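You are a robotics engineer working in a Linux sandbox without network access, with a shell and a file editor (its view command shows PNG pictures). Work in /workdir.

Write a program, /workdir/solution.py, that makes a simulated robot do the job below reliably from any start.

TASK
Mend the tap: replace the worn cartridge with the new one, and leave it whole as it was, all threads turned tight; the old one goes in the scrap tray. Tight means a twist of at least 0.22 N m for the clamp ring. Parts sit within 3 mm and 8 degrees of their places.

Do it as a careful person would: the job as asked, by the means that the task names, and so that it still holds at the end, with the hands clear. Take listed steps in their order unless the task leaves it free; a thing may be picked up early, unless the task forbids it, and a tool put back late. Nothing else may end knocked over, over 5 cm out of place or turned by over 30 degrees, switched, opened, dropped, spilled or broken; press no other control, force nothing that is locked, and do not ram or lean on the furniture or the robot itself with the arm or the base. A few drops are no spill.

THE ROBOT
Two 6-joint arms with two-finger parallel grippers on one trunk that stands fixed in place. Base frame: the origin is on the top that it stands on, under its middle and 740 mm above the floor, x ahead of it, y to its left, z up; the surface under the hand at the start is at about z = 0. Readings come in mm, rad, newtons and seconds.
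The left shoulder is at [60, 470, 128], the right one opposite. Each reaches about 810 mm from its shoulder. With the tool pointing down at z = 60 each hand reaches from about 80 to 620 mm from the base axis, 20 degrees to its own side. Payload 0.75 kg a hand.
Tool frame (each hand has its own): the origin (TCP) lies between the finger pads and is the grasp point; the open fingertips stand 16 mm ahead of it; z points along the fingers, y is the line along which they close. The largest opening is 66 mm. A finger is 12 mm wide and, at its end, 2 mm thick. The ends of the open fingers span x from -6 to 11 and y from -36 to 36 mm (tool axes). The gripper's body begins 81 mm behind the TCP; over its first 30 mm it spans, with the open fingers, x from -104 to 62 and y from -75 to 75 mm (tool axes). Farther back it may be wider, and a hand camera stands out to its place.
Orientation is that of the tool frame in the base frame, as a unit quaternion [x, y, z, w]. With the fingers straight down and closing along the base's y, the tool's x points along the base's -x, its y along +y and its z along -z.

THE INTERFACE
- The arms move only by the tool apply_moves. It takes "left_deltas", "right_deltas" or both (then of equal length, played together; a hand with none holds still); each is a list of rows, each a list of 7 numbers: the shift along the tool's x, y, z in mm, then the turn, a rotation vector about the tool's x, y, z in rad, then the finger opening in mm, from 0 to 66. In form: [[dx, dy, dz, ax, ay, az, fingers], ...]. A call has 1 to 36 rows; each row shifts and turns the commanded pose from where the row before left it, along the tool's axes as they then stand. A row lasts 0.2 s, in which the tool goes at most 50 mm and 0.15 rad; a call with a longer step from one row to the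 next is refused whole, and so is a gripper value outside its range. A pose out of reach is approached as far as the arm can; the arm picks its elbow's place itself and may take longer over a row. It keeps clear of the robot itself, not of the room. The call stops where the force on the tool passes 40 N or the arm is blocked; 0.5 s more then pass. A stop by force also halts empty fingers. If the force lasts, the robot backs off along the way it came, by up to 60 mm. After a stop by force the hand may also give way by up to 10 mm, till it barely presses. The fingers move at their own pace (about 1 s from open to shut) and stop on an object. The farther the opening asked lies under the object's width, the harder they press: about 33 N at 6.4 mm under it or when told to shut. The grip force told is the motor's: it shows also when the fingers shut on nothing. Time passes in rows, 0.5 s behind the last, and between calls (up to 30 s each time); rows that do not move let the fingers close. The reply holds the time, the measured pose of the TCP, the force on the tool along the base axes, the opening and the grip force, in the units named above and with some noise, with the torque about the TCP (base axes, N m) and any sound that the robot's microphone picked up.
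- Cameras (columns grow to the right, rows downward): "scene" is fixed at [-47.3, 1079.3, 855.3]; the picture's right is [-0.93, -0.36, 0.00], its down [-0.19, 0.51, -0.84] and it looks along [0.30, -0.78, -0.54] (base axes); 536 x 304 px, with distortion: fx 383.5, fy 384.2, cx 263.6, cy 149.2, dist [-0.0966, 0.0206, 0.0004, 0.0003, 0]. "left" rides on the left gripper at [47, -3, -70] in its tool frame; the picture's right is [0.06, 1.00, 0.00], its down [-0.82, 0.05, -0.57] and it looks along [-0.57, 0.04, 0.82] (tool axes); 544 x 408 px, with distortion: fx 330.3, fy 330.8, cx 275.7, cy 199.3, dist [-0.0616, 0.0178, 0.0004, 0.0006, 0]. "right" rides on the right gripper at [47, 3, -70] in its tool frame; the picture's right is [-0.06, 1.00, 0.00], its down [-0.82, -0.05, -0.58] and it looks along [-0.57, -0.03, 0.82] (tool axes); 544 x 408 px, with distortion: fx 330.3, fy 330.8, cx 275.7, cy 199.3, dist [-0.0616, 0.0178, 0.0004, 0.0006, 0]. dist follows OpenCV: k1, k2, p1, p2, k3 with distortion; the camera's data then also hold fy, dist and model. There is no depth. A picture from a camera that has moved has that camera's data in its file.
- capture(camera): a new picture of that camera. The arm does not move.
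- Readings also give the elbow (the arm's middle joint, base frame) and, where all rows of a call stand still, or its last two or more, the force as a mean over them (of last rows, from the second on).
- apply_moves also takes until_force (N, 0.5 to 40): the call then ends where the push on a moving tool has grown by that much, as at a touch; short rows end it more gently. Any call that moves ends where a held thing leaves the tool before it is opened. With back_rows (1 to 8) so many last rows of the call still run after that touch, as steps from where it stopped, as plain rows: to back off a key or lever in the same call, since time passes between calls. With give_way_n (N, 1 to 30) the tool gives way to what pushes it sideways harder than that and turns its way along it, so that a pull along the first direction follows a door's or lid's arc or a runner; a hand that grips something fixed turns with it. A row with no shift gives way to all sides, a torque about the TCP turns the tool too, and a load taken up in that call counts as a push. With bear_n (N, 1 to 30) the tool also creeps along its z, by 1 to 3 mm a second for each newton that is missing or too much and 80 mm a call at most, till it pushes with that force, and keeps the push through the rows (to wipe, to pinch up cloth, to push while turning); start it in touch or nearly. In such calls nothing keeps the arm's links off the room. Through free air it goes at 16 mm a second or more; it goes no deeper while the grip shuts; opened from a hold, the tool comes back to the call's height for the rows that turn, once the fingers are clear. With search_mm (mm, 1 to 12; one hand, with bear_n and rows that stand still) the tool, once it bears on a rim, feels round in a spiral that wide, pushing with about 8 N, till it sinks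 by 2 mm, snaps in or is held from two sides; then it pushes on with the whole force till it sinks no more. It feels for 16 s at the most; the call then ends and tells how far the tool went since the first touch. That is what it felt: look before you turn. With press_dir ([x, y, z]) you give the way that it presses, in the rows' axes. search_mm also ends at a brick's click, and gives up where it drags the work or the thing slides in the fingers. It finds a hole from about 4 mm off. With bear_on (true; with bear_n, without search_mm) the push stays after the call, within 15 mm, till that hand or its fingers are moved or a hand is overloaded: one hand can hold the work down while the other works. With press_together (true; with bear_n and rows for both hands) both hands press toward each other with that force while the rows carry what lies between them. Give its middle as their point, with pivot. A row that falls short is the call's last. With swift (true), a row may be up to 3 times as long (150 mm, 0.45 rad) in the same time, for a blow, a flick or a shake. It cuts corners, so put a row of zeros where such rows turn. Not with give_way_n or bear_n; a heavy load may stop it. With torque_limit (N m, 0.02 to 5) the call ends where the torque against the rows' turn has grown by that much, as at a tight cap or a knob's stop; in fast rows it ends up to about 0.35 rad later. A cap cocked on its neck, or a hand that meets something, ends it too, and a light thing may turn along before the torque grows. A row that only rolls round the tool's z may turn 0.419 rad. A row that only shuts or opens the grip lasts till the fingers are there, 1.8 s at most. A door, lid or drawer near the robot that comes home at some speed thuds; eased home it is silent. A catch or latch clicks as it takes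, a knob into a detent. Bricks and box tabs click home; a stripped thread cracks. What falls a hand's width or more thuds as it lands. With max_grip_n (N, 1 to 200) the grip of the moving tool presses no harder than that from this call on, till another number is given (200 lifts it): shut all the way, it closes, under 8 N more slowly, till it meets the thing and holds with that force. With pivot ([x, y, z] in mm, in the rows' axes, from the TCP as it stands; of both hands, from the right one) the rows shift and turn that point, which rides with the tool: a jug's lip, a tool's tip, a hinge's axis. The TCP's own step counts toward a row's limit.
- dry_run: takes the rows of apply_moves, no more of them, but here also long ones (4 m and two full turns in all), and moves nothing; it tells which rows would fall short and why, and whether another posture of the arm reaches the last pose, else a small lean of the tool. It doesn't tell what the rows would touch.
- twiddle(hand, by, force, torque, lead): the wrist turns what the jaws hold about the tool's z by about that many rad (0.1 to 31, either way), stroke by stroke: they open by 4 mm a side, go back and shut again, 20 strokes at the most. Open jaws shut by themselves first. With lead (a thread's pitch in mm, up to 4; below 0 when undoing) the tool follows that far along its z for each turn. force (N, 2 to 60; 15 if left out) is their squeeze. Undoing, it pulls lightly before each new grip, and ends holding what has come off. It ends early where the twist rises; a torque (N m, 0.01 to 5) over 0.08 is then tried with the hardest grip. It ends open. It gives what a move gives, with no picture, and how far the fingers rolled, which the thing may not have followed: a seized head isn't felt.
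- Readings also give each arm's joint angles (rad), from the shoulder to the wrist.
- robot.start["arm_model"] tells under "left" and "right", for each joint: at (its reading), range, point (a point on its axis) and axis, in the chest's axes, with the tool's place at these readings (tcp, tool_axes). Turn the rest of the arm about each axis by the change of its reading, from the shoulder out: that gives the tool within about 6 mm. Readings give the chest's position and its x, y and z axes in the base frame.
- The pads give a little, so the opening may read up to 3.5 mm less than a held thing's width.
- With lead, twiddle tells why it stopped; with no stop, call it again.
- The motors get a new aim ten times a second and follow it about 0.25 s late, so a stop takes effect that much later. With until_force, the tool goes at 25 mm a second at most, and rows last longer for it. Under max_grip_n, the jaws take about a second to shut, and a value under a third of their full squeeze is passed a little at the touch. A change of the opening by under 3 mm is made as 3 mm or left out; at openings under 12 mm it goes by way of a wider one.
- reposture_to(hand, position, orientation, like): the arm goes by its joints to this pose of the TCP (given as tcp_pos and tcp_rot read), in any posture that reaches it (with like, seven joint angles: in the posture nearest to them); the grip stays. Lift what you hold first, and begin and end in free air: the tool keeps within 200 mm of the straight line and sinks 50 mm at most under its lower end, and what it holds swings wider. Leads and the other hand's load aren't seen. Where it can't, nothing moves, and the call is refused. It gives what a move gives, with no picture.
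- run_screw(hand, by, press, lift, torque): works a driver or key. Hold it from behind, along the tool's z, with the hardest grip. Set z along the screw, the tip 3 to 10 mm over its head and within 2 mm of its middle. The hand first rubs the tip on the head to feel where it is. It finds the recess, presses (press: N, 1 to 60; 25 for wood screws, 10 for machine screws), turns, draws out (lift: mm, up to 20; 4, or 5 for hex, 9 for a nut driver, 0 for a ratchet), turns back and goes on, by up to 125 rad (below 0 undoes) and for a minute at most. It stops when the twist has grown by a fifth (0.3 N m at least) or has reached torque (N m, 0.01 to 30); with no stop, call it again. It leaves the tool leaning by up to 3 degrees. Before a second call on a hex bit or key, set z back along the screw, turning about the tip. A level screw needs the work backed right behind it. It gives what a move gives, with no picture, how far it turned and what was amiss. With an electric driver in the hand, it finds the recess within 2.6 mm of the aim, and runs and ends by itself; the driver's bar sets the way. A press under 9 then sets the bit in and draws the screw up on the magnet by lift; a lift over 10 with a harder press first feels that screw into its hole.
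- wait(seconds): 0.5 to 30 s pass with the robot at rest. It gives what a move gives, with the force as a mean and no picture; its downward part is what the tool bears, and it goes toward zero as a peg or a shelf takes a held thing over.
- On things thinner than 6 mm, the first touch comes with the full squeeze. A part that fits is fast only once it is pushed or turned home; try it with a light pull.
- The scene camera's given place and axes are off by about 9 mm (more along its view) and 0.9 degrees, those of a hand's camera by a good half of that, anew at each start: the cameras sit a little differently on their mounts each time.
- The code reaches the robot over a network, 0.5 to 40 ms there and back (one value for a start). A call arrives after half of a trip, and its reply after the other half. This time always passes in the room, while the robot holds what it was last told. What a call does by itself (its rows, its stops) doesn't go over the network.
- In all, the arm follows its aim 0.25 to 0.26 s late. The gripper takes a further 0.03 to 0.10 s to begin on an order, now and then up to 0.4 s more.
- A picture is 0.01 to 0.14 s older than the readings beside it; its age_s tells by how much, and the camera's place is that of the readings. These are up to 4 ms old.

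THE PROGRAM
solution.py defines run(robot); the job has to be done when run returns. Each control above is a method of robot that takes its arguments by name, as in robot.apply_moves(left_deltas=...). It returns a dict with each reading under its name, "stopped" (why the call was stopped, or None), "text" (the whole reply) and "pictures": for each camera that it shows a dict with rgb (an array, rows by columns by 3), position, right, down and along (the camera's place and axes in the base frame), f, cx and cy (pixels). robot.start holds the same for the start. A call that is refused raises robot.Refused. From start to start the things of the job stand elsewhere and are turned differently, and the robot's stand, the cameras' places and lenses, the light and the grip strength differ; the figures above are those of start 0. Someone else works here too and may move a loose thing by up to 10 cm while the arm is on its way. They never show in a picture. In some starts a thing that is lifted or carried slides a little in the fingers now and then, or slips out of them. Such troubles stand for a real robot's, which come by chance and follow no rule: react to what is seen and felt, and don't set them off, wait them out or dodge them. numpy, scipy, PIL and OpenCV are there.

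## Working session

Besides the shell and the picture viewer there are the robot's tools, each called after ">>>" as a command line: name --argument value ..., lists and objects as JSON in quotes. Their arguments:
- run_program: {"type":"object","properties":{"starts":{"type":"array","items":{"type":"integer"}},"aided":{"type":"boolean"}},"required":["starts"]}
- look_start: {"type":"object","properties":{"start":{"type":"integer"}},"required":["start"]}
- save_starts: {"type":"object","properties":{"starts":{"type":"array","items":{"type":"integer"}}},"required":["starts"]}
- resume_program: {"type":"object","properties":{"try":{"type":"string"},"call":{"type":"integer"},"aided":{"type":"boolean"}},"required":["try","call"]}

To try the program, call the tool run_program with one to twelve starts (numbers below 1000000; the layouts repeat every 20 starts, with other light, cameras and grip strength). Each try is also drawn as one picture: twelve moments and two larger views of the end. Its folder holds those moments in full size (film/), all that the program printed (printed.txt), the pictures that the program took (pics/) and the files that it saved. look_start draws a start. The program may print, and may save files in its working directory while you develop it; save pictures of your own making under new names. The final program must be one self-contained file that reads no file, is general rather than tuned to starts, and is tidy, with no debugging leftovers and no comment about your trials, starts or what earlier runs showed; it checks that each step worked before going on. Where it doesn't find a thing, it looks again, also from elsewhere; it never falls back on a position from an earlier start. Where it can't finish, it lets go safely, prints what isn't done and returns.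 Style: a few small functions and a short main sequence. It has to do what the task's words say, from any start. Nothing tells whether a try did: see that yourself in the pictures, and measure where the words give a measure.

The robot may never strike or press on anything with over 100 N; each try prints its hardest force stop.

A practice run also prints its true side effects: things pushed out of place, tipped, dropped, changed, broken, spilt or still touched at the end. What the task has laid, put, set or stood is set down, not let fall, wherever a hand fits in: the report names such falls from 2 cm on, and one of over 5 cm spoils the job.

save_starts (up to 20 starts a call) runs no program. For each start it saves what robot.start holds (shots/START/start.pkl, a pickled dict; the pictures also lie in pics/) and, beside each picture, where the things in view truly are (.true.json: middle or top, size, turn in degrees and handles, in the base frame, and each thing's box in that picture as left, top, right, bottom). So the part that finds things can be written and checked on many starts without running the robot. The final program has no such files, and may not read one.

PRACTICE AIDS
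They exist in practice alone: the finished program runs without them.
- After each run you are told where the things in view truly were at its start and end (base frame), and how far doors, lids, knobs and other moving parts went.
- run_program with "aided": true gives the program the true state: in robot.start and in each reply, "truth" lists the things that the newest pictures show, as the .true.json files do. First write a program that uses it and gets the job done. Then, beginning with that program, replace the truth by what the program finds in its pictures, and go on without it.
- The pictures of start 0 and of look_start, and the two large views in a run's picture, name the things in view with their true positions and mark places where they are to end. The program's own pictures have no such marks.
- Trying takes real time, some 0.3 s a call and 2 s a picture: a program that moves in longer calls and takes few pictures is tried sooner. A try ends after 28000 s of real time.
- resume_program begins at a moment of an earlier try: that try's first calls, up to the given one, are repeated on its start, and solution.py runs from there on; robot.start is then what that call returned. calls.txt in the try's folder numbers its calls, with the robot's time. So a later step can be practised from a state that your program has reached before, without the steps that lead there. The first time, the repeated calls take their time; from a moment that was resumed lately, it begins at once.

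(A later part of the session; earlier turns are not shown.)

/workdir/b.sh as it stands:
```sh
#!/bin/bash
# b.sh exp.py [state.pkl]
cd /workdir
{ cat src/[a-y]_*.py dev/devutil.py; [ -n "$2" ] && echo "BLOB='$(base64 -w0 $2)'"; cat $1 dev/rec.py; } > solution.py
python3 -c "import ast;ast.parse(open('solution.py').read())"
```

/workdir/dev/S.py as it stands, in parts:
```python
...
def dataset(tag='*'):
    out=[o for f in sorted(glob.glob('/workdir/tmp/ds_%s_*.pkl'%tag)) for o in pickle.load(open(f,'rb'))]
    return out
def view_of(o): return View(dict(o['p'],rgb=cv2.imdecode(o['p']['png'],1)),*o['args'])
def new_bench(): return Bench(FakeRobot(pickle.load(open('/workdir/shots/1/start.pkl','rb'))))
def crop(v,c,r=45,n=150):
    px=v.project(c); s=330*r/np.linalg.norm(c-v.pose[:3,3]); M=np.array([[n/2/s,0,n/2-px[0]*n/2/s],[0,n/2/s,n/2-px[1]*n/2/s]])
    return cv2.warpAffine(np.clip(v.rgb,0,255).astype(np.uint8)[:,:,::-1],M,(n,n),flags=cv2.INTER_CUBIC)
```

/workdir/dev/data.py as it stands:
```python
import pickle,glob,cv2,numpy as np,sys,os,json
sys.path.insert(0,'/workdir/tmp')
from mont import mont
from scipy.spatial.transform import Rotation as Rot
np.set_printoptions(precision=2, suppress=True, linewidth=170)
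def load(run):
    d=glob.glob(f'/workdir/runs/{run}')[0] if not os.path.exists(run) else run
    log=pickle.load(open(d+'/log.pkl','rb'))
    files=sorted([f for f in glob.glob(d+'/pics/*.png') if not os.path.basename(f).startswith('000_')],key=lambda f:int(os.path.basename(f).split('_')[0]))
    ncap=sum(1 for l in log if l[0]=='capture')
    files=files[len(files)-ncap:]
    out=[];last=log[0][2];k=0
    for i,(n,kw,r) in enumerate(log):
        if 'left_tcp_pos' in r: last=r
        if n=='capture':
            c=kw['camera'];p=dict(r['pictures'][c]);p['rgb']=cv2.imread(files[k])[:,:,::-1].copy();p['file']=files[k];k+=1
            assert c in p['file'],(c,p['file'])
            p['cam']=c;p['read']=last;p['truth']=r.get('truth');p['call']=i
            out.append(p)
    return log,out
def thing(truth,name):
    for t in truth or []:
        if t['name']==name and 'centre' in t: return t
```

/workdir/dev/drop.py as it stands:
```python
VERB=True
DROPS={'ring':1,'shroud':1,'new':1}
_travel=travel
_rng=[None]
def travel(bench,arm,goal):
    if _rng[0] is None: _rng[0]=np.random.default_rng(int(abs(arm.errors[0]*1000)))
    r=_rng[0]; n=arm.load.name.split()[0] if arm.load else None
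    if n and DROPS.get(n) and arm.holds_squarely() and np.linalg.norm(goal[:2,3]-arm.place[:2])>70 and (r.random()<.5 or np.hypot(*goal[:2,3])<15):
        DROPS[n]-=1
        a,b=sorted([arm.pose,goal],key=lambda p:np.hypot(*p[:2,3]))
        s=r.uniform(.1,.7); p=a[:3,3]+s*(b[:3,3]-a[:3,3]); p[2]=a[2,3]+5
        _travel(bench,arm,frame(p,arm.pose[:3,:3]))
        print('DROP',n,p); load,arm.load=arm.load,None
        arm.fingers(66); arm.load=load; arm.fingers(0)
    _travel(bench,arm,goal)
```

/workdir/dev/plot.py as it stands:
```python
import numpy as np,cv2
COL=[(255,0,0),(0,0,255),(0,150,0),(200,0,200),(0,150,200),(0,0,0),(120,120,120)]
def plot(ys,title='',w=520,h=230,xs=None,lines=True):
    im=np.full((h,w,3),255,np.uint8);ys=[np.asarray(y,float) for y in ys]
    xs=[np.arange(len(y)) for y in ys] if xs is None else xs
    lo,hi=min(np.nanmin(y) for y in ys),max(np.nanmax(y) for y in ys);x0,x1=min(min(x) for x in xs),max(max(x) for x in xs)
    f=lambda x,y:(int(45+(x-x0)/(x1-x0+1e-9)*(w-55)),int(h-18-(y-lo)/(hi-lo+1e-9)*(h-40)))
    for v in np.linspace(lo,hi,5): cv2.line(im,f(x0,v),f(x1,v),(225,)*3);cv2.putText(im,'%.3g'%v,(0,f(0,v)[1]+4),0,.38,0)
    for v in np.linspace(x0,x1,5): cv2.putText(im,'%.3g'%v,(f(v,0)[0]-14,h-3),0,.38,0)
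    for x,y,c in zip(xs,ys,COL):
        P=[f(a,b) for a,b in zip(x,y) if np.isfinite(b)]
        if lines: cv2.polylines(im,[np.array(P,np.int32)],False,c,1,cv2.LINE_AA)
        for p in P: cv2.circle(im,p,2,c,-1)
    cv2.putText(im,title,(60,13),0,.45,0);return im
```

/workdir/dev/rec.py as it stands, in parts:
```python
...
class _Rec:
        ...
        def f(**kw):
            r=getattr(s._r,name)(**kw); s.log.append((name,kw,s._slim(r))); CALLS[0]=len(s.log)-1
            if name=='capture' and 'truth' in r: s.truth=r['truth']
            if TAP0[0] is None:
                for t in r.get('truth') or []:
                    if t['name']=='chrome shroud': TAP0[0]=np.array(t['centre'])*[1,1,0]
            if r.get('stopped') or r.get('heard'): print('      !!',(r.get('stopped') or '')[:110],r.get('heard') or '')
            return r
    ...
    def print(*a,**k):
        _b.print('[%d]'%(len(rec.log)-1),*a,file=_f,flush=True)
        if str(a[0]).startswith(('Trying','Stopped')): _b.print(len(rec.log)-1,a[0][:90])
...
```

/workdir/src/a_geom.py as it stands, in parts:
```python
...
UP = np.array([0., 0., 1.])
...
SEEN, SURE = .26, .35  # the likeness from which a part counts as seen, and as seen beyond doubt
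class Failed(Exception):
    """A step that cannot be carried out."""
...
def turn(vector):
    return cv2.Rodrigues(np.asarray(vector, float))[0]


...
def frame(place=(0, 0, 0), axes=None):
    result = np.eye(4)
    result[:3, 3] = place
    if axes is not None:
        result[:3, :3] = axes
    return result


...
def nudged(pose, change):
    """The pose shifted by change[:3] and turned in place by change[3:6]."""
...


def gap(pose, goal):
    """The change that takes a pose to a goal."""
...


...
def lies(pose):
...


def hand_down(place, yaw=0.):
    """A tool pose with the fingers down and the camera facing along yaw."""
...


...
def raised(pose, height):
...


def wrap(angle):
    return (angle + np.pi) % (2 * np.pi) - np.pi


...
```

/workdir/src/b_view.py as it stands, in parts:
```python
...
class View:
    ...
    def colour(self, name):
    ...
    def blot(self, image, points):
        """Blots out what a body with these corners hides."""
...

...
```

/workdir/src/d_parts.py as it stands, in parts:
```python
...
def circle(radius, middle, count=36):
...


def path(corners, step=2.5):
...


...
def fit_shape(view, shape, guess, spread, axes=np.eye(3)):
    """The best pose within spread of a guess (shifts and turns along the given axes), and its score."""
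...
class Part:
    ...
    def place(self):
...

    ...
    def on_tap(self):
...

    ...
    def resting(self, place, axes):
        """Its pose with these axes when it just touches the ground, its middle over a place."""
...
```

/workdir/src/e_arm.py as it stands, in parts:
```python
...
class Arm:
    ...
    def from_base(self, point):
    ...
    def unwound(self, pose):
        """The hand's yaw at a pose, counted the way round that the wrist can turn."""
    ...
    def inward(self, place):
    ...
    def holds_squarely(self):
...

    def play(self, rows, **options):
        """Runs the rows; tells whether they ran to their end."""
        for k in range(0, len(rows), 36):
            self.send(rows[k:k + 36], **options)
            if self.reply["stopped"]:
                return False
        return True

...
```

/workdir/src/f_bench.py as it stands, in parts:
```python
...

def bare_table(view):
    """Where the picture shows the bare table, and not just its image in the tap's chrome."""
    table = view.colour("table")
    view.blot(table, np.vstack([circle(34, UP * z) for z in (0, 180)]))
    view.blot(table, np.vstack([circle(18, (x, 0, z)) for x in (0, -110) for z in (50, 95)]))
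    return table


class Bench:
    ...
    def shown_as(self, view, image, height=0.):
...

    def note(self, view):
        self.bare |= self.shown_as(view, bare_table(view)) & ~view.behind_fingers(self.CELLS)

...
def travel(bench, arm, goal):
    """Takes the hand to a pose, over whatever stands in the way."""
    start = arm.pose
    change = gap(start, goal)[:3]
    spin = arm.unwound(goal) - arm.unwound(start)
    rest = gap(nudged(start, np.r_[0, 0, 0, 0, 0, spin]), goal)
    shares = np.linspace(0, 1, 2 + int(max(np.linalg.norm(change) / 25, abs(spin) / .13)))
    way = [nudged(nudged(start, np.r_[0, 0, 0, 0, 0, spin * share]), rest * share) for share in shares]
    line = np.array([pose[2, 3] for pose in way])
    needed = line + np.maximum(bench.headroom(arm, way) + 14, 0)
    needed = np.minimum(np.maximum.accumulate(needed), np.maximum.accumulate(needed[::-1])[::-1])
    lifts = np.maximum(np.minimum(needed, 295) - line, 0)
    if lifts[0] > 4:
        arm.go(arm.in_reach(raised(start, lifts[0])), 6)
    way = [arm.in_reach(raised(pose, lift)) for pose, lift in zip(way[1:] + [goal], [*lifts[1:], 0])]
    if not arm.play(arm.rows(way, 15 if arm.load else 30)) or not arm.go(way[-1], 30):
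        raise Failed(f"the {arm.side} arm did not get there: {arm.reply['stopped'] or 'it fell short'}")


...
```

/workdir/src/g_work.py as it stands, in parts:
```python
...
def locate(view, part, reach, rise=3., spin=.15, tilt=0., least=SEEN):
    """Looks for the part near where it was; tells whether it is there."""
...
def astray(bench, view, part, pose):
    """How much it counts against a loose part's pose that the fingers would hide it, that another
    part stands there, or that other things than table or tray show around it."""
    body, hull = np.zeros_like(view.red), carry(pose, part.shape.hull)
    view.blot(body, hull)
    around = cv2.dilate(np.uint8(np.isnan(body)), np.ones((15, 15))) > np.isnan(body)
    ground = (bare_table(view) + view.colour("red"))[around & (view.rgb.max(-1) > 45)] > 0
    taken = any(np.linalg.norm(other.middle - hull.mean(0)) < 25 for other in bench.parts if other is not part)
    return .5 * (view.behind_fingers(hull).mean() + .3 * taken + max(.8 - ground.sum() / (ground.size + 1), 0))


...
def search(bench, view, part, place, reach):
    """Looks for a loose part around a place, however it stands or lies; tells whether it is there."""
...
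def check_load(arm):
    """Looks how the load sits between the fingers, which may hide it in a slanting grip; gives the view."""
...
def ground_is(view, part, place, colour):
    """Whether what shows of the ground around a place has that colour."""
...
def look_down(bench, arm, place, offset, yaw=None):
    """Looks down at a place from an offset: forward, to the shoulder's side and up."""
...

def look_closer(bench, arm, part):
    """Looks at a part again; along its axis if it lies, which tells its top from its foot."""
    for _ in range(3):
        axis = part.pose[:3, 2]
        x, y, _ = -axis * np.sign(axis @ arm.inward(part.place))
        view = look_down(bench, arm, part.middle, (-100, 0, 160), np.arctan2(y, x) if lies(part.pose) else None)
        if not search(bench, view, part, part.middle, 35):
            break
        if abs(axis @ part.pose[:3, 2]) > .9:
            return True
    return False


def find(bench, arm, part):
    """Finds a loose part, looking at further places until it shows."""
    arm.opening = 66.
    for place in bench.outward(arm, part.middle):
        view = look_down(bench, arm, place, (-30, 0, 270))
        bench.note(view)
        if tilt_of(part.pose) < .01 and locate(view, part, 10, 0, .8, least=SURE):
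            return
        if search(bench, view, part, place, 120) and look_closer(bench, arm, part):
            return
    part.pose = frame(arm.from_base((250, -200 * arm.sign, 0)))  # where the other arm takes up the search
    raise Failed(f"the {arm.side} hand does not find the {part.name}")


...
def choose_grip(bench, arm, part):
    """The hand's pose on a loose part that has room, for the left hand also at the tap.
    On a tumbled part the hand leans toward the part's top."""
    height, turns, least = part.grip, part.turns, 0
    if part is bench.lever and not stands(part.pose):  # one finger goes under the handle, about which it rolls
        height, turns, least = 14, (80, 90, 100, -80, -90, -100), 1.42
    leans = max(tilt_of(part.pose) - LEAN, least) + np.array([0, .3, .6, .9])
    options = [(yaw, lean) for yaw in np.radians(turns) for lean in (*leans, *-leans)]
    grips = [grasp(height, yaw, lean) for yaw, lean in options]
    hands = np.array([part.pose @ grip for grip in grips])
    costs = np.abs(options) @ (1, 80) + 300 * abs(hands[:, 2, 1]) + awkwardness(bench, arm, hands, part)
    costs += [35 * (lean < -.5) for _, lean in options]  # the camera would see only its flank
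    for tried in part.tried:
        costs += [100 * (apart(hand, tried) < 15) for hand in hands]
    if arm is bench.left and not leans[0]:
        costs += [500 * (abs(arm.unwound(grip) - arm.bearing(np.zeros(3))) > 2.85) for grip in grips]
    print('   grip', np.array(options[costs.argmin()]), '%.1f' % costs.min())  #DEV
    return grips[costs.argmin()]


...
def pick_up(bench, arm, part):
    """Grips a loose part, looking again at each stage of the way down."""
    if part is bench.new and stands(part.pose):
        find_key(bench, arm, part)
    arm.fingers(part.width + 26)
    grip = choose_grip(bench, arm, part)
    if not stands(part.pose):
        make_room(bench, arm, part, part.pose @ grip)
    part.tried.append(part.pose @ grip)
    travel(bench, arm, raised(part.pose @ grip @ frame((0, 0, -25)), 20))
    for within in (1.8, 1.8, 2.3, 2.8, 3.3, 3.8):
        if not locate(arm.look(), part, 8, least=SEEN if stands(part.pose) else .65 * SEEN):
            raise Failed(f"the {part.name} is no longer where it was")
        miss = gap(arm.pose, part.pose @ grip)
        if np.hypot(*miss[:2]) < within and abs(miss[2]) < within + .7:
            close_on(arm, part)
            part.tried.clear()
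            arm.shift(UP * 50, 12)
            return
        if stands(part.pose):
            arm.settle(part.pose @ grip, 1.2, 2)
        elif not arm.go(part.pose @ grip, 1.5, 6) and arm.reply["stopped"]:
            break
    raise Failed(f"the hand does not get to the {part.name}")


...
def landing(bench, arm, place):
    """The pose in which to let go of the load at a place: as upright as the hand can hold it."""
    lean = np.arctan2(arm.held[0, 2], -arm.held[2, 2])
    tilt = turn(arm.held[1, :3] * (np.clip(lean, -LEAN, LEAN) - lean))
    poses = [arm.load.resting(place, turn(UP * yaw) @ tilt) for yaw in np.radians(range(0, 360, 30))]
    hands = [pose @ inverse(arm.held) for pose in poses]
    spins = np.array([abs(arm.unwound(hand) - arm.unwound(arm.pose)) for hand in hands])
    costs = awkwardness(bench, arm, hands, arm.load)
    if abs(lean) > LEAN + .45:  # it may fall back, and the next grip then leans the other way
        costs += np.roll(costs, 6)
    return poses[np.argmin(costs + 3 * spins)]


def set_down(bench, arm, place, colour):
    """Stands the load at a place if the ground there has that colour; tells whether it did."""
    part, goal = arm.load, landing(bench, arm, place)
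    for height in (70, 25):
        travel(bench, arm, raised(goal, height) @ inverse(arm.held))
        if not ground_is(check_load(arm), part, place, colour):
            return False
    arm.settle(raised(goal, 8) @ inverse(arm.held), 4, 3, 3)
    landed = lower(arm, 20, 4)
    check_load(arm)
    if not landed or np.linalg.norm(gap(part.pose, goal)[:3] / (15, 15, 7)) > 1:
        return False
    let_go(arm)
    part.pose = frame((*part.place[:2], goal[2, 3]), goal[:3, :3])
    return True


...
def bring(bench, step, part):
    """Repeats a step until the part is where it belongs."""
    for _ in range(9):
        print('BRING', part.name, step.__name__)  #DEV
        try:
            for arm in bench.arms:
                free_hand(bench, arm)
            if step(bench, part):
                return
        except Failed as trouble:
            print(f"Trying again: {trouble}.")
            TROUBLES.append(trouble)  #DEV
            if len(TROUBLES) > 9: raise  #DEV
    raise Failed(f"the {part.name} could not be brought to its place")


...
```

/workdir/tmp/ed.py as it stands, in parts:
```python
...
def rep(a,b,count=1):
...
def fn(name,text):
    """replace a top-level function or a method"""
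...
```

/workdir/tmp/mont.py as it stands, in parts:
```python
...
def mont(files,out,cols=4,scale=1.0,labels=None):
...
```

```bash
cd /workdir; cat > tmp/short.py <<'EOF'
import pickle,glob,sys,re
for d in sorted(glob.glob('/workdir/runs/%s*'%sys.argv[1])):
    L=pickle.load(open(d+'/log.pkl','rb')); last=None
    for i,(n,kw,r) in enumerate(L):
        m=re.search(r'(\w+) hand out of reach.*\(row \d+: (.*?); short by (.*?) mm and (.*?) rad',r.get('text',''))
        if m and (last is None or i-last>12): print(d[-3:],i,m[1][0],m[2][:32],m[3],m[4],r[m[1]+'_tcp_pos'],[round(a,2) for a in r[m[1]+'_joint angles']])
        if m: last=i
EOF
python3 tmp/short.py 060; python3 tmp/short.py 061
```

```text
225 15 l joint 6 at its end (1 is at the  2.0 0.052 [372.8, 135.2, 206.9] [0.81, 0.36, 0.0, 1.14, 0.02, 1.66, 3.05]
258 14 l joint 6 at its end (1 is at the  6.0 0.14 [265.2, 128.6, 212.8] [1.01, 0.13, 0.0, 1.46, 0.03, 1.55, 3.06]
276 16 l joint 6 at its end (1 is at the  2.0 0.052 [373.4, 135.4, 200.9] [0.8, 0.37, 0.0, 1.16, 0.03, 1.64, 3.05]
304 242 r the arm is stretched 11.0 0.017 [364.5, -36.3, 198.1] [0.9, 0.89, 0.0, 0.26, 0.18, 2.06, 1.1]
312 16 l joint 6 at its end (1 is at the  5.0 0.122 [321.4, 121.4, 205.7] [0.92, 0.26, 0.0, 1.3, 0.02, 1.57, 3.05]
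201 434 l the arm would meet the robot's b 4.0 0.0 [236.4, 368.9, 41.5] [-0.14, -0.23, 0.0, 2.71, 0.87, 0.96, -2.35]
202 238 r the arm is stretched 11.0 0.0 [581.9, -481.0, 214.4] [-0.1, 0.84, 0.0, 0.29, 0.23, 2.08, 1.13]
202 335 r the arm is stretched 6.0 0.0 [580.5, -479.8, 216.7] [-0.09, 0.86, 0.0, 0.25, 0.23, 2.1, 1.15]
202 434 r the arm is stretched 8.0 0.0 [582.2, -481.7, 214.7] [-0.1, 0.86, 0.0, 0.26, 0.23, 2.09, 1.14]
202 531 r the arm is stretched 11.0 0.0 [583.4, -482.5, 213.0] [-0.1, 0.87, 0.0, 0.24, 0.24, 2.09, 1.14]
203 398 r joint 5 at its end (1 is at the  1.0 0.07 [307.7, -58.8, 145.1] [1.23, 0.92, 0.0, 0.56, -0.61, 2.19, -0.84]
204 389 r joint 5 at its end (1 is at the  1.0 0.122 [79.1, -154.1, 277.0] [1.77, 0.2, 0.0, 1.34, -0.53, 2.19, -0.55]
204 434 r joint 5 at its end (1 is at the  11.0 0.122 [220.0, -81.9, 141.8] [1.22, 0.73, 0.0, 0.89, -0.1, 2.19, -0.21]
204 549 l the arm would meet the robot's b 4.0 0.14 [201.0, 404.5, 83.3] [0.81, -0.58, 0.0, 2.62, -0.32, 1.16, -1.43]
208 197 l the arm would meet the robot's b 8.0 0.035 [175.3, 370.3, 96.5] [0.54, -0.62, 0.0, 2.58, 0.14, 1.2, 1.33]
208 213 l the arm would meet the robot's b 10.0 0.017 [208.9, 411.4, 76.4] [0.4, -0.58, 0.0, 2.62, -0.02, 1.07, 1.14]
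208 260 l the arm would meet the robot's b 5.0 0.017 [211.1, 409.8, 58.6] [0.42, -0.55, 0.0, 2.67, -0.04, 0.95, 0.91]
208 307 l the arm would meet the robot's b 8.0 0.035 [206.6, 408.4, 41.9] [0.43, -0.49, 0.0, 2.7, -0.04, 0.89, 0.66]
208 610 l joint 5 at its end (1 is at the  4.0 0.105 [127.5, 156.8, 285.9] [1.7, 0.2, 0.0, 1.37, -0.71, 2.19, -0.94]
```

```bash
cd /workdir; ls runs/061_start208/keep* runs/061_start202/keep*; python3 tmp/mp.py 4 .6 - 061_start202:153,157,161 061_start210:328; cat > dev/e16.py <<'EOF'
VERB=True
def bring(bench,step,part):
    import builtins; arm=bench.left
    for pose in (hand_down(arm.from_base((250,300,40))),hand_down(arm.from_base((201,409,35)),-.26),hand_down(arm.from_base((201,409,35)),1.5),hand_down(arm.from_base((800,409,35)),1.5)):
        rows=arm.rows([raised(pose,60),pose],300,1)
        r=arm.robot.dry_run(left_deltas=np.array(rows).tolist()); builtins.print(len(rows),r)
    globals()['withdraw']=lambda *a:0
    raise Failed('x')
EOF
./b.sh dev/e16.py $(ls runs/061_start208/keep_[0-9][0-9].pkl | head -1)
```

```text
runs/061_start202/keep_101.pkl
runs/061_start202/keep_46.pkl
runs/061_start202/keep_73.pkl
runs/061_start208/keep_102.pkl
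runs/061_start208/keep_429.pkl
runs/061_start208/keep_44.pkl
runs/061_start208/keep_488.pkl
runs/061_start208/keep_74.pkl
```

>>> resume_program --try "061_start208" --call 44 --aided true

```text
start 208: the program ran to its end; ended at 49 s after 4 calls; force stops 0; side effects: none; picture: runs/062_start208/film.png
truly, at the start (base frame, mm): new cartridge middle [285.0, -36.0, 33.0], turned 162.0 degrees; tap lever middle [220.0, 100.0, 157.0], turned -90.0 degrees; chrome shroud middle [250.0, 100.0, 115.0], turned -90.0 degrees; scrap tray top [137.0, -86.0, 4.0], turned 25.0 degrees; scrap tray middle [137.0, -86.0, 13.0], turned 25.0 degrees; leaflet middle [480.0, 394.0, 133.0], turned -82.0 degrees
truly, at the end (base frame, mm): new cartridge middle [285.0, -36.0, 33.0], turned 162.0 degrees; tap lever middle [220.0, 100.0, 157.0], turned -90.0 degrees; chrome shroud middle [250.0, 100.0, 115.0], turned -90.0 degrees; scrap tray top [137.0, -86.0, 4.0], turned 25.0 degrees; scrap tray middle [137.0, -86.0, 13.0], turned 25.0 degrees; leaflet middle [480.0, 394.0, 133.0], turned -82.0 degrees
, 5 (row 3: joint 6 at its end (1 is at the shoulder); short by 27.0 mm and 0.419 rad; no clear posture reaches the last pose from here; it does with the tool turned by [0.035, 0.524, 0.0] rad about the base axes)', 'left hand would fall short': 'row 3, 4, 5 (row 3: joint 6 at its end (1 is at the shoulder); short by 27.0 mm and 0.419 rad; no clear posture reaches the last pose from here; it does with the tool turned by [0.035, 0.524, 0.0] rad about the base axes)', 'truth': [{'name': 'new cartridge', 'centre': [285.0, -36.0, 33.0], 'size': [30.0, 33.0, 66.0], 'yaw': 162.0, 'tilt': 0, 'foot_top_z': [0.0, 67.0]}, {'name': 'tap lever', 'centre':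 [220.0, 100.0, 157.0], 'size': [44.0, 104.0, 36.0], 'yaw': -90.0, 'tilt': 2, 'foot_top_z': [137.0, 177.0]}, {'name': 'chrome shroud', 'centre': [250.0, 100.0, 115.0], 'size': [49.0, 49.0, 46.0], 'yaw': -90.0, 'tilt': 0, 'foot_top_z': [92.0, 138.0]}, {'name': 'scrap tray', 'top': [137.0, -86.0, 4.0], 'size': [110.0, 80.0], 'yaw': 25.0}, {'name': 'scrap tray', 'centre': [137.0, -86.0, 13.0], 'size': [120.0, 90.0, 25.0], 'yaw': 25.0, 'tilt': 0, 'foot_top_z': [0.0, 25.0]}, {'name': 'leaflet', 'centre': [480.0, 394.0, 133.0], 'size': [420.0, 193.0, 265.0], 'yaw': -82.0, 'tilt': 0, 'foot_top_z': [0.0, 265.0]}], 'pictures': {}}
5 {'stopped': None, 'text': 'left hand would fall short: row 3, 4, 5 (row 3: joint 6 at its end (1 is at the shoulder); short by 149.0 mm and 0.75 rad; no clear posture reaches the last pose from here)', 'left hand would fall short': 'row 3, 4, 5 (row 3: joint 6 at its end (1 is at the shoulder); short by 149.0 mm and 0.75 rad; no clear posture reaches the last pose from here)', 'truth': [{'name': 'new cartridge', 'centre': [285.0, -36.0, 33.0], 'size': [30.0, 33.0, 66.0], 'yaw': 162.0, 'tilt': 0, 'foot_top_z': [0.0, 67.0]}, {'name': 'tap lever', 'centre': [220.0, 100.0, 157.0], 'size': [44.0, 104.0, 36.0], 'yaw': -90.0, 'tilt': 2, 'foot_top_z': [137.0, 177.0]}, {'name': 'chrome shroud', 'centre': [250.0, 100.0, 115.0], 'size': [49.0, 49.0, 46.0], 'yaw': -90.0, 'tilt': 0, 'foot_top_z': [92.0, 138.0]}, {'name': 'scrap tray', 'top': [137.0, -86.0, 4.0], 'size': [110.0, 80.0], 'yaw': 25.0}, {'name': 'scrap tray', 'centre': [137.0, -86.0, 13.0], 'size': [120.0, 90.0, 25.0], 'yaw': 25.0, 'tilt': 0, 'foot_top_z': [0.0, 25.0]}, {'name': 'leaflet', 'centre': [480.0, 394.0, 133.0], 'size': [420.0, 193.0, 265.0], 'yaw': -82.0, 'tilt': 0, 'foot_top_z': [0.0, 265.0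]}], 'pictures': {}}
4 Stopped, as x. Not done:
```

View /workdir/tmp/a.png

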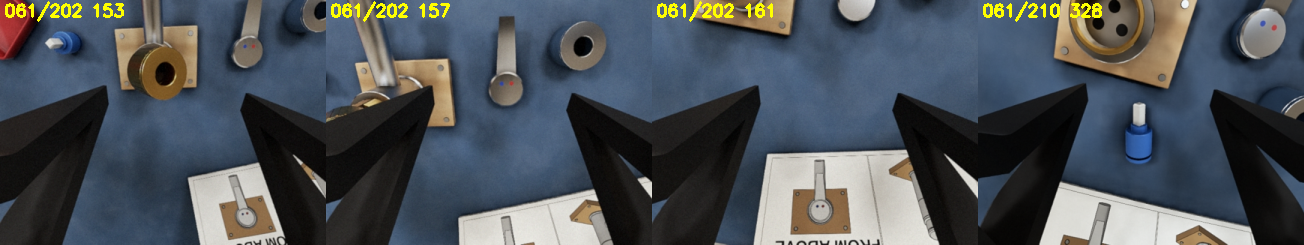

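```bash
cd /workdir/tmp && cat > e56.py <<'EOF'
from ed import *
rep('''    start = arm.pose
    change = gap(start, goal)[:3]
    spin = arm.unwound(goal) - arm.unwound(start)
    rest = gap(nudged(start, np.r_[0, 0, 0, 0, 0, spin]), goal)
    shares = np.linspace(0, 1, 2 + int(max(np.linalg.norm(change) / 25, abs(spin) / .13)))
    way = [nudged(nudged(start, np.r_[0, 0, 0, 0, 0, spin * share]), rest * share) for share in shares]
''','''    way = arm.way_to(goal)
''')
rep('raised(start, lifts[0])','raised(arm.pose, lifts[0])')
rep('''    def play(self, rows''','''    def way_to(self, goal):
        """Poses on the straight way to a goal, turning the way round that the wrist can."""
        start = self.pose
        spin = np.r_[0, 0, 0, 0, 0, self.unwound(goal) - self.unwound(start)]
        rest = gap(nudged(start, spin), goal)
        shares = np.linspace(0, 1, 2 + int(max(np.linalg.norm(rest[:3]) / 25, abs(spin[5]) / .13)))
        return [nudged(nudged(start, spin * share), rest * share) for share in shares]

    def easiest(self, poses, costs):
        """The number of the cheapest of the poses that the joints can take up."""
        for k in np.argsort(costs)[:40]:
            way = [*map(self.in_reach, self.way_to(short_of(poses[k]))[::4]), short_of(poses[k]), poses[k]]
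            rows = np.array(self.rows(way, 500, 1)).tolist()
            if "fall short" not in self.robot.dry_run(**{f"{self.side}_deltas": rows})["text"]:
                print('   easiest', list(np.argsort(costs)).index(k), '%.0f' % costs[k])  #DEV
                return k
        print('   easiest none')  #DEV
        return np.argmin(costs)

    def play(self, rows''')
rep('''def wrap(angle):''','''def short_of(hand):
    """The pose from which the hand closes in on a grip."""
    return raised(hand @ frame((0, 0, -25)), 20)


def wrap(angle):''')
rep('raised(part.pose @ grip @ frame((0, 0, -25)), 20)','short_of(part.pose @ grip)')
rep('''    print('   grip', np.array(options[costs.argmin()]), '%.1f' % costs.min())  #DEV
    return grips[costs.argmin()]''','''    print('   grip', np.array(options[costs.argmin()]), '%.1f' % costs.min())  #DEV
    return grips[arm.easiest(hands, costs)]''')
rep('poses[np.argmin(costs + 3 * spins)]','poses[arm.easiest(hands, costs + 3 * spins)]')
rep('''        if not ground_is(check_load(arm), part, place, colour):
''','''        view = check_load(arm)
        if arm.holds_squarely() and not ground_is(view, part, place, colour):
''')
rep('''def find(bench, arm, part):''','''def caught_on_tap(bench, arm, part):
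    """Looks whether the tap has caught a part that fell on it."""
    part.pose = frame(UP * (part.seat + 18))
    return locate(look_down(bench, arm, part.place, (-30, 0, 330)), part, 20, 20, .8, .6, SURE)


def find(bench, arm, part):''')
rep('''    arm.opening = 66.
    for place in''','''    arm.opening = 66.
    if np.hypot(*part.place[:2]) < 45 and caught_on_tap(bench, arm, part):
        return
    for place in''')
EOF
python3 e56.py; cd ..; cat > tmp/lc.py <<'EOF'
import sys; sys.path.insert(0,'/workdir/dev')
from S import *
from multiprocessing import Pool
cv2.setNumThreads(1)
B=new_bench(); p=B.new
D=[o for o in dataset('061') if 'new' in o['th'] and o['th']['new'][2] and o['th']['new'][1]>80 and o['name']=='new']
def job(o):
    v=view_of(o); c=o['th']['new'][0]
    G=[p.resting(c*(1,1,0),turn(UP*y)@turn((0,np.pi/2,0))) for y in np.arange(4)*np.pi/2]
    F=[fit_shape(v,p.tumbled,g,(5,5,0,0,0,.9)) for g in G]; t=max(F,key=lambda f:f[1])
    F=[fit_shape(v,p.tumbled,g,(35,35,0,0,0,.9)) for g in G]
    same=max([f[1] for f in F if f[0][:3,2]@t[0][:3,2]>.95]+[-1]); other=max(f[1] for f in F if f[0][:3,2]@t[0][:3,2]<.5)
    return o['id'],np.array([o['reach'],t[1],same,other,astray(B,v,p,t[0])]),crop(v,c),t[0]
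R=Pool(2).map(job,[o for o in D if o['reach']<50]+[o for o in D if o['reach']>50][::5])
for r in R: print(r[0],r[1])
pickle.dump([(r[0],r[3]) for r in R],open('/workdir/tmp/lc.pkl','wb'))
mont([r[2] for r in R[:16]],'/workdir/tmp/a.png',8,1,[r[0] for r in R[:16]])
EOF
OMP_NUM_THREADS=1 python3 tmp/lc.py
```

```text
203:365 [35.    0.37  0.37  0.24  0.  ]
203:370 [35.    0.33  0.33  0.29  0.  ]
204:296 [35.    0.31  0.32  0.28  0.  ]
204:298 [35.    0.39  0.4   0.25  0.  ]
204:302 [35.    0.33  0.33  0.24  0.  ]
204:361 [35.    0.22  0.37  0.23  0.07]
204:393 [35.    0.23  0.39  0.25  0.07]
204:406 [35.    0.23  0.38  0.28  0.04]
205:368 [35.    0.41  0.41  0.33  0.  ]
205:373 [35.    0.33  0.33  0.24  0.  ]
206:375 [35.    0.33  0.33  0.31  0.  ]
207:329 [35.    0.37  0.37  0.25  0.  ]
207:334 [35.    0.36  0.36  0.3   0.  ]
207:350 [35.    0.35  0.35  0.3   0.  ]
208:540 [35.    0.41  0.4   0.26  0.  ]
210:241 [35.    0.4   0.4   0.24  0.  ]
210:276 [35.    0.39  0.38  0.25  0.  ]
210:309 [35.    0.36  0.36  0.31  0.24]
210:315 [35.    0.35  0.35  0.33  0.21]
210:317 [35.    0.4   0.39  0.28  0.  ]
210:319 [35.    0.36  0.36  0.28  0.2 ]
210:328 [35.    0.37  0.37  0.29  0.19]
210:346 [35.    0.35  0.35  0.28  0.21]
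210:350 [35.    0.36  0.36  0.3   0.21]
210:356 [35.    0.38  0.39  0.25  0.  ]
210:358 [35.    0.35  0.35  0.3   0.15]
210:360 [35.    0.43  0.44  0.27  0.  ]
210:364 [35.    0.34  0.34  0.29  0.16]
210:366 [35.    0.35  0.35  0.26  0.01]
210:368 [35.    0.35  0.35  0.29  0.19]
210:387 [35.    0.34  0.34  0.29  0.13]
210:389 [35.    0.36  0.37  0.29  0.  ]
210:391 [35.    0.35  0.35  0.29  0.21]
210:398 [35.    0.34  0.34  0.29  0.17]
210:425 [35.    0.34  0.34  0.28  0.13]
210:427 [35.    0.36  0.35  0.26  0.  ]
210:429 [35.    0.35  0.35  0.29  0.21]
210:436 [35.    0.32  0.32  0.26  0.23]
210:440 [35.    0.35  0.35  0.31  0.2 ]
210:442 [35.    0.39  0.4   0.26  0.  ]
210:444 [35.    0.33  0.33  0.28  0.25]
210:451 [35.    0.34  0.35  0.31  0.15]
210:532 [10.    0.27  0.27  0.24  0.4 ]
210:545 [35.    0.34  0.34  0.3   0.19]
210:547 [35.    0.41  0.42  0.29  0.  ]
210:549 [35.    0.33  0.34  0.3   0.23]
210:554 [35.    0.39  0.4   0.28  0.  ]
210:556 [35.    0.34  0.34  0.3   0.12]
210:566 [35.    0.33  0.33  0.29  0.23]
210:576 [35.    0.33  0.33  0.29  0.07]
210:578 [35.    0.36  0.36  0.25  0.  ]
210:580 [35.    0.33  0.33  0.28  0.19]
210:654 [10.    0.27  0.26  0.24  0.4 ]
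210:665 [10.    0.33  0.34  0.28  0.01]
210:667 [35.    0.32  0.32  0.3   0.21]
210:671 [35.    0.4   0.39  0.29  0.  ]
210:673 [35.    0.34  0.35  0.29  0.14]
210:675 [35.    0.38  0.37  0.26  0.  ]
210:685 [35.    0.33  0.33  0.3   0.16]
211:338 [35.    0.38  0.39  0.27  0.04]
211:340 [35.    0.33  0.33  0.29  0.  ]
203:363 [120.     0.35   0.35   0.22   0.  ]
205:366 [120.     0.34   0.34   0.27   0.  ]
208:538 [120.     0.4    0.4    0.25   0.05]
210:326 [120.     0.39   0.4    0.34   0.  ]
210:385 [120.     0.4    0.41   0.36   0.  ]
210:449 [120.     0.33   0.33   0.28   0.  ]
210:552 [120.     0.31   0.31   0.34   0.08]
210:574 [120.     0.41   0.4    0.26   0.02]
210:683 [120.     0.42   0.42   0.34   0.  ]
```

```bash
cd /workdir/tmp && cat > e57.py <<'EOF'
from ed import *
fn('bare_table','')
rep('''    def note(self, view):
        self.bare |= self.shown_as(view, bare_table(view))''','''    def bare_table(self, view):
        """Where the picture shows the bare table, and not just its image in the tap's chrome."""
        table = view.colour("table")
        top = max([110] + [part.place[2] + part.shape.height for part in self.parts if part.on_tap()])
        view.blot(table, np.vstack([circle(34, UP * z) for z in (0, top + 10)]))
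        view.blot(table, np.vstack([circle(18, (x, 0, z)) for x in (0, -110) for z in (50, 95)]))
        return table

    def note(self, view):
        self.bare |= self.shown_as(view, self.bare_table(view))''')
rep('(bare_table(view) + view','(bench.bare_table(view) + view')
fn('look_closer','''
def look_closer(bench, arm, part):
    """Looks at a part again; a squat one that lies is told top from foot along its axis."""
    for _ in range(3):
        axis, along = part.pose[:3, 2], lies(part.pose) and part.shape.height < 2 * part.shape.radius
        x, y, _ = -axis * np.sign(axis @ arm.inward(part.place))
        view = look_down(bench, arm, part.middle, (-100, 0, 160), np.arctan2(y, x) if along else None)
        if not search(bench, view, part, part.middle, 35):
            break
        if abs(axis @ part.pose[:3, 2]) > .9:
            return True
    return False
''')
EOF
python3 e57.py; cd ..; head -8 src/f_bench.py; sed -i 's/len(TROUBLES) > 9/len(TROUBLES) > 11/' src/g_work.py; ./b.sh dev/drop.py
```

```text
# ------------------------------------------------------------------- table

class Bench:
    """The arms, the parts, and what is known of the table around the tap."""

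    CELLS = grid(500, 500, 5.)

    def __init__(self, robot):
```

>>> run_program --starts '[202,203,204,205,208,210,212,213]' --aided true

```text
start 202: the program ran to its end; ended at 1337 s after 956 calls; force stops 1, the hardest at 40 N; side effects: none; picture: runs/063_start202/film.png
truly, at the start (base frame, mm): new cartridge middle [171.0, -132.0, 33.0], turned 35.0 degrees; tap lever middle [170.0, 0.0, 157.0], turned -90.0 degrees; chrome shroud middle [200.0, 0.0, 115.0], turned -90.0 degrees; scrap tray top [117.0, -246.0, 4.0], turned 43.0 degrees; leaflet middle [474.0, 275.0, 133.0], turned -77.0 degrees; scrap tray middle [117.0, -246.0, 13.0], turned 43.0 degrees
truly, at the end (base frame, mm): new cartridge middle [281.0, 87.0, 33.0], turned 110.0 degrees; tap lever middle [143.0, 136.0, 18.0], turned -89.0 degrees; clamp ring middle [85.0, 213.0, 17.0], turned 91.0 degrees; chrome shroud middle [172.0, 222.0, 23.0], turned 126.0 degrees; worn cartridge middle [117.0, -246.0, 37.0], turned -62.0 degrees; scrap tray top [117.0, -246.0, 4.0], turned 43.0 degrees; scrap tray middle [117.0, -246.0, 13.0], turned 43.0 degrees; leaflet middle [474.0, 275.0, 133.0], turned -77.0 degrees
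93 Trying again: the shroud is slipping from the fingers.
122 Trying again: the hand does not get to the shroud.
244 Trying again: the ring is slipping from the fingers.
461 Trying again: the new cartridge is slipping from the fingers.
503 Trying again: the ring stood too close to the new cartridge.
591 Trying again: the new cartridge finds no place on the table.
658 Trying again: the new cartridge finds no place on the table.
717 Trying again: the left arm did not get there: it fell short.
748 Trying again: the left arm did not get there: it fell short.
815 Trying again: the new cartridge finds no place on the table.
881 Trying again: the new cartridge finds no place on the table.
881 Stopped, as the new cartridge could not be brought to its place. Not done:

start 203: the program ran to its end; ended at 1008 s after 541 calls; force stops 0; side effects: none; picture: runs/063_start203/film.png
truly, at the start (base frame, mm): new cartridge middle [306.0, -58.0, 33.0], turned 61.0 degrees; tap lever middle [320.0, 100.0, 157.0], turned -90.0 degrees; chrome shroud middle [350.0, 100.0, 115.0], turned -90.0 degrees; scrap tray top [186.0, -111.0, 4.0], turned 44.0 degrees; scrap tray middle [186.0, -111.0, 13.0], turned 44.0 degrees; leaflet middle [567.0, 270.0, 133.0], turned -79.0 degrees
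truly, at the end (base frame, mm): new cartridge middle [217.0, -41.0, 24.0], turned 10.0 degrees; tap lever middle [258.0, 237.0, 18.0], turned -55.0 degrees; worn cartridge middle [185.0, -113.0, 37.0], turned -90.0 degrees; scrap tray top [184.0, -114.0, 4.0], turned 46.0 degrees; scrap tray middle [184.0, -114.0, 13.0], turned 46.0 degrees; leaflet middle [568.0, 270.0, 133.0], turned -79.0 degrees
90 Trying again: the shroud is slipping from the fingers.
279 Trying again: the ring is slipping from the fingers.
318 Trying again: the shroud stood too close to the ring.
456 Trying again: the new cartridge is slipping from the fingers.
468 Trying again: the new cartridge is no longer where it was.
478 Trying again: the new cartridge is no longer where it was.
488 Trying again: the new cartridge is no longer where it was.
498 Trying again: the new cartridge is no longer where it was.
508 Trying again: the new cartridge is no longer where it was.
518 Trying again: the new cartridge is no longer where it was.
528 Trying again: the new cartridge is no longer where it was.
538 Trying again: the new cartridge is no longer where it was.
538 Stopped, as the new cartridge is no longer where it was. Not done:

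start 204: the program ran to its end; ended at 1332 s after 942 calls; force stops 0; side effects: none; picture: runs/063_start204/film.png
truly, at the start (base frame, mm): new cartridge middle [386.0, -22.0, 33.0], turned -117.0 degrees; tap lever middle [170.0, 100.0, 157.0], turned -90.0 degrees; chrome shroud middle [200.0, 100.0, 115.0], turned -90.0 degrees; scrap tray top [179.0, -80.0, 4.0], turned 32.0 degrees; leaflet middle [408.0, 370.0, 133.0], turned -99.0 degrees
truly, at the end (base frame, mm): tap lever middle [170.0, 101.0, 157.0], turned -90.0 degrees; chrome shroud middle [200.0, 100.0, 115.0], turned 3.0 degrees; worn cartridge middle [178.0, -84.0, 37.0], turned -91.0 degrees; scrap tray top [177.0, -83.0, 4.0], turned 33.0 degrees; scrap tray middle [177.0, -83.0, 13.0], turned 33.0 degrees; leaflet middle [487.0, 366.0, 133.0], turned -86.0 degrees
107 Trying again: the shroud is slipping from the fingers.
167 Trying again: the left arm did not get there: it fell short.
216 Trying again: the shroud is no longer where it was.
289 Trying again: the hand does not get to the shroud.
475 Trying again: the ring is slipping from the fingers.
678 Trying again: the new cartridge is slipping from the fingers.

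start 205: the program ran to its end; ended at 2006 s after 580 calls; force stops 0; side effects: none; picture: runs/063_start205/film.png
truly, at the start (base frame, mm): new cartridge middle [224.0, 34.0, 33.0], turned -104.0 degrees; tap lever middle [320.0, 100.0, 157.0], turned -90.0 degrees; chrome shroud middle [350.0, 100.0, 115.0], turned -90.0 degrees; scrap tray top [322.0, -135.0, 4.0], turned 174.0 degrees; leaflet middle [604.0, 371.0, 133.0], turned -96.0 degrees
truly, at the end (base frame, mm): new cartridge middle [224.0, 34.0, 33.0], turned -104.0 degrees; tap lever middle [287.0, 230.0, 18.0], turned -84.0 degrees; clamp ring middle [323.0, 195.0, 22.0], turned -167.0 degrees; worn cartridge middle [348.0, 100.0, 125.0], turned -90.0 degrees; scrap tray top [322.0, -135.0, 4.0], turned 174.0 degrees; scrap tray middle [322.0, -135.0, 13.0], turned 174.0 degrees
149 Trying again: the ring is slipping from the fingers.
217 Trying again: the left hand does not find the ring.
261 Trying again: the right hand does not find the ring.
321 Trying again: the left hand does not find the ring.
367 Trying again: the right hand does not find the ring.
426 Trying again: the left hand does not find the ring.
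472 Trying again: the right hand does not find the ring.
531 Trying again: the left hand does not find the ring.
577 Trying again: the right hand does not find the ring.
577 Stopped, as the ring could not be brought to its place. Not done:

start 208: the program ran to its end; ended at 1348 s after 774 calls; force stops 0; side effects: none; picture: runs/063_start208/film.png
truly, at the start (base frame, mm): new cartridge middle [285.0, -36.0, 33.0], turned 162.0 degrees; tap lever middle [220.0, 100.0, 157.0], turned -90.0 degrees; chrome shroud middle [250.0, 100.0, 115.0], turned -90.0 degrees; scrap tray top [137.0, -86.0, 4.0], turned 25.0 degrees; scrap tray middle [137.0, -86.0, 13.0], turned 25.0 degrees; leaflet middle [480.0, 394.0, 133.0], turned -82.0 degrees
truly, at the end (base frame, mm): tap lever middle [220.0, 100.0, 157.0], turned -91.0 degrees; chrome shroud middle [250.0, 100.0, 115.0], turned -46.0 degrees; worn cartridge middle [139.0, -88.0, 37.0], turned -91.0 degrees; scrap tray top [137.0, -86.0, 4.0], turned 25.0 degrees; scrap tray middle [137.0, -86.0, 13.0], turned 25.0 degrees; leaflet middle [521.0, 385.0, 133.0], turned -75.0 degrees
94 Trying again: the shroud is slipping from the fingers.
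125 Trying again: the hand does not get to the shroud.
282 Trying again: the ring is slipping from the fingers.
471 Trying again: the new cartridge is slipping from the fingers.
524 Trying again: the left hand does not find the new cartridge.

start 210: the program ran to its end; ended at 1144 s after 630 calls; force stops 0; side effects: none; picture: runs/063_start210/film.png
truly, at the start (base frame, mm): new cartridge middle [245.0, -16.0, 33.0], turned -164.0 degrees; tap lever middle [220.0, 100.0, 157.0], turned -90.0 degrees; chrome shroud middle [250.0, 100.0, 115.0], turned -90.0 degrees; scrap tray top [156.0, -208.0, 4.0], turned -62.0 degrees; leaflet middle [547.0, 250.0, 133.0], turned -94.0 degrees; scrap tray middle [156.0, -208.0, 13.0], turned -62.0 degrees
truly, at the end (base frame, mm): tap lever middle [220.0, 100.0, 158.0], turned -90.0 degrees; chrome shroud middle [250.0, 100.0, 115.0], turned 160.0 degrees; worn cartridge middle [156.0, -208.0, 37.0], turned -89.0 degrees; scrap tray top [156.0, -208.0, 4.0], turned -62.0 degrees; scrap tray middle [156.0, -208.0, 13.0], turned -62.0 degrees; leaflet middle [558.0, 247.0, 133.0], turned -96.0 degrees
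95 Trying again: the shroud is slipping from the fingers.
299 Trying again: the new cartridge is slipping from the fingers.
328 Trying again: the new cartridge is no longer where it was.
347 Trying again: the fingers do not close on the new cartridge.
403 Trying again: the ring is slipping from the fingers.

start 212: the program ran to its end; ended at 328 s after 177 calls; force stops 0; side effects: none; picture: runs/063_start212/film.png
truly, at the start (base frame, mm): new cartridge middle [72.0, 73.0, 33.0], turned -47.0 degrees; tap lever middle [270.0, 100.0, 157.0], turned -90.0 degrees; chrome shroud middle [300.0, 100.0, 115.0], turned -90.0 degrees; scrap tray top [166.0, -187.0, 4.0], turned -70.0 degrees; leaflet middle [466.0, 373.0, 133.0], turned -82.0 degrees; scrap tray middle [166.0, -187.0, 13.0], turned -70.0 degrees
truly, at the end (base frame, mm): new cartridge middle [72.0, 73.0, 33.0], turned -47.0 degrees; tap lever middle [241.0, 230.0, 18.0], turned -90.0 degrees; clamp ring middle [300.0, 100.0, 115.0], turned -90.0 degrees; chrome shroud middle [559.0, -44.0, 25.0], turned -33.0 degrees; scrap tray top [166.0, -187.0, 4.0], turned -70.0 degrees; scrap tray middle [166.0, -187.0, 13.0], turned -70.0 degrees; leaflet middle [467.0, 373.0, 133.0], turned -82.0 degrees
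95 Trying again: the shroud is slipping from the fingers.
148 Trying again: the left arm did not get there: it fell short.
152 Trying again: the left arm did not get there: it fell short.
156 Trying again: the left arm did not get there: it fell short.
160 Trying again: the left arm did not get there: it fell short.
164 Trying again: the left arm did not get there: it fell short.
168 Trying again: the left arm did not get there: it fell short.
172 Trying again: the left arm did not get there: it fell short.
176 Trying again: the left arm did not get there: it fell short.
176 Stopped, as the shroud could not be brought to its place. Not done:

start 213: the program ran to its end; ended at 1780 s after 1153 calls; force stops 0; side effects: none; picture: runs/063_start213/film.png
truly, at the start (base frame, mm): new cartridge middle [275.0, 117.0, 33.0], turned 7.0 degrees; tap lever middle [270.0, 0.0, 157.0], turned -90.0 degrees; chrome shroud middle [300.0, 0.0, 115.0], turned -90.0 degrees; scrap tray top [193.0, -197.0, 4.0], turned -51.0 degrees; scrap tray middle [193.0, -197.0, 13.0], turned -51.0 degrees; leaflet middle [547.0, 147.0, 133.0], turned -97.0 degrees
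truly, at the end (base frame, mm): tap lever middle [270.0, 0.0, 158.0], turned -89.0 degrees; chrome shroud middle [300.0, 0.0, 115.0], turned -67.0 degrees; worn cartridge middle [190.0, -198.0, 37.0], turned -89.0 degrees; scrap tray top [193.0, -197.0, 4.0], turned -51.0 degrees; scrap tray middle [193.0, -197.0, 13.0], turned -51.0 degrees; leaflet middle [548.0, 147.0, 133.0], turned -97.0 degrees
148 Trying again: the ring is slipping from the fingers.
297 Trying again: the new cartridge is slipping from the fingers.
368 Trying again: the left arm did not get there: it fell short.
374 Trying again: the left arm did not get there: it fell short.
544 Trying again: the new cartridge does not come to stand within reach.
666 Trying again: the new cartridge finds no place on the table.
764 Trying again: the shroud stood too close to the new cartridge.
799 Trying again: the lever stood too close to the new cartridge.
957 Trying again: the shroud is slipping from the fingers.
```

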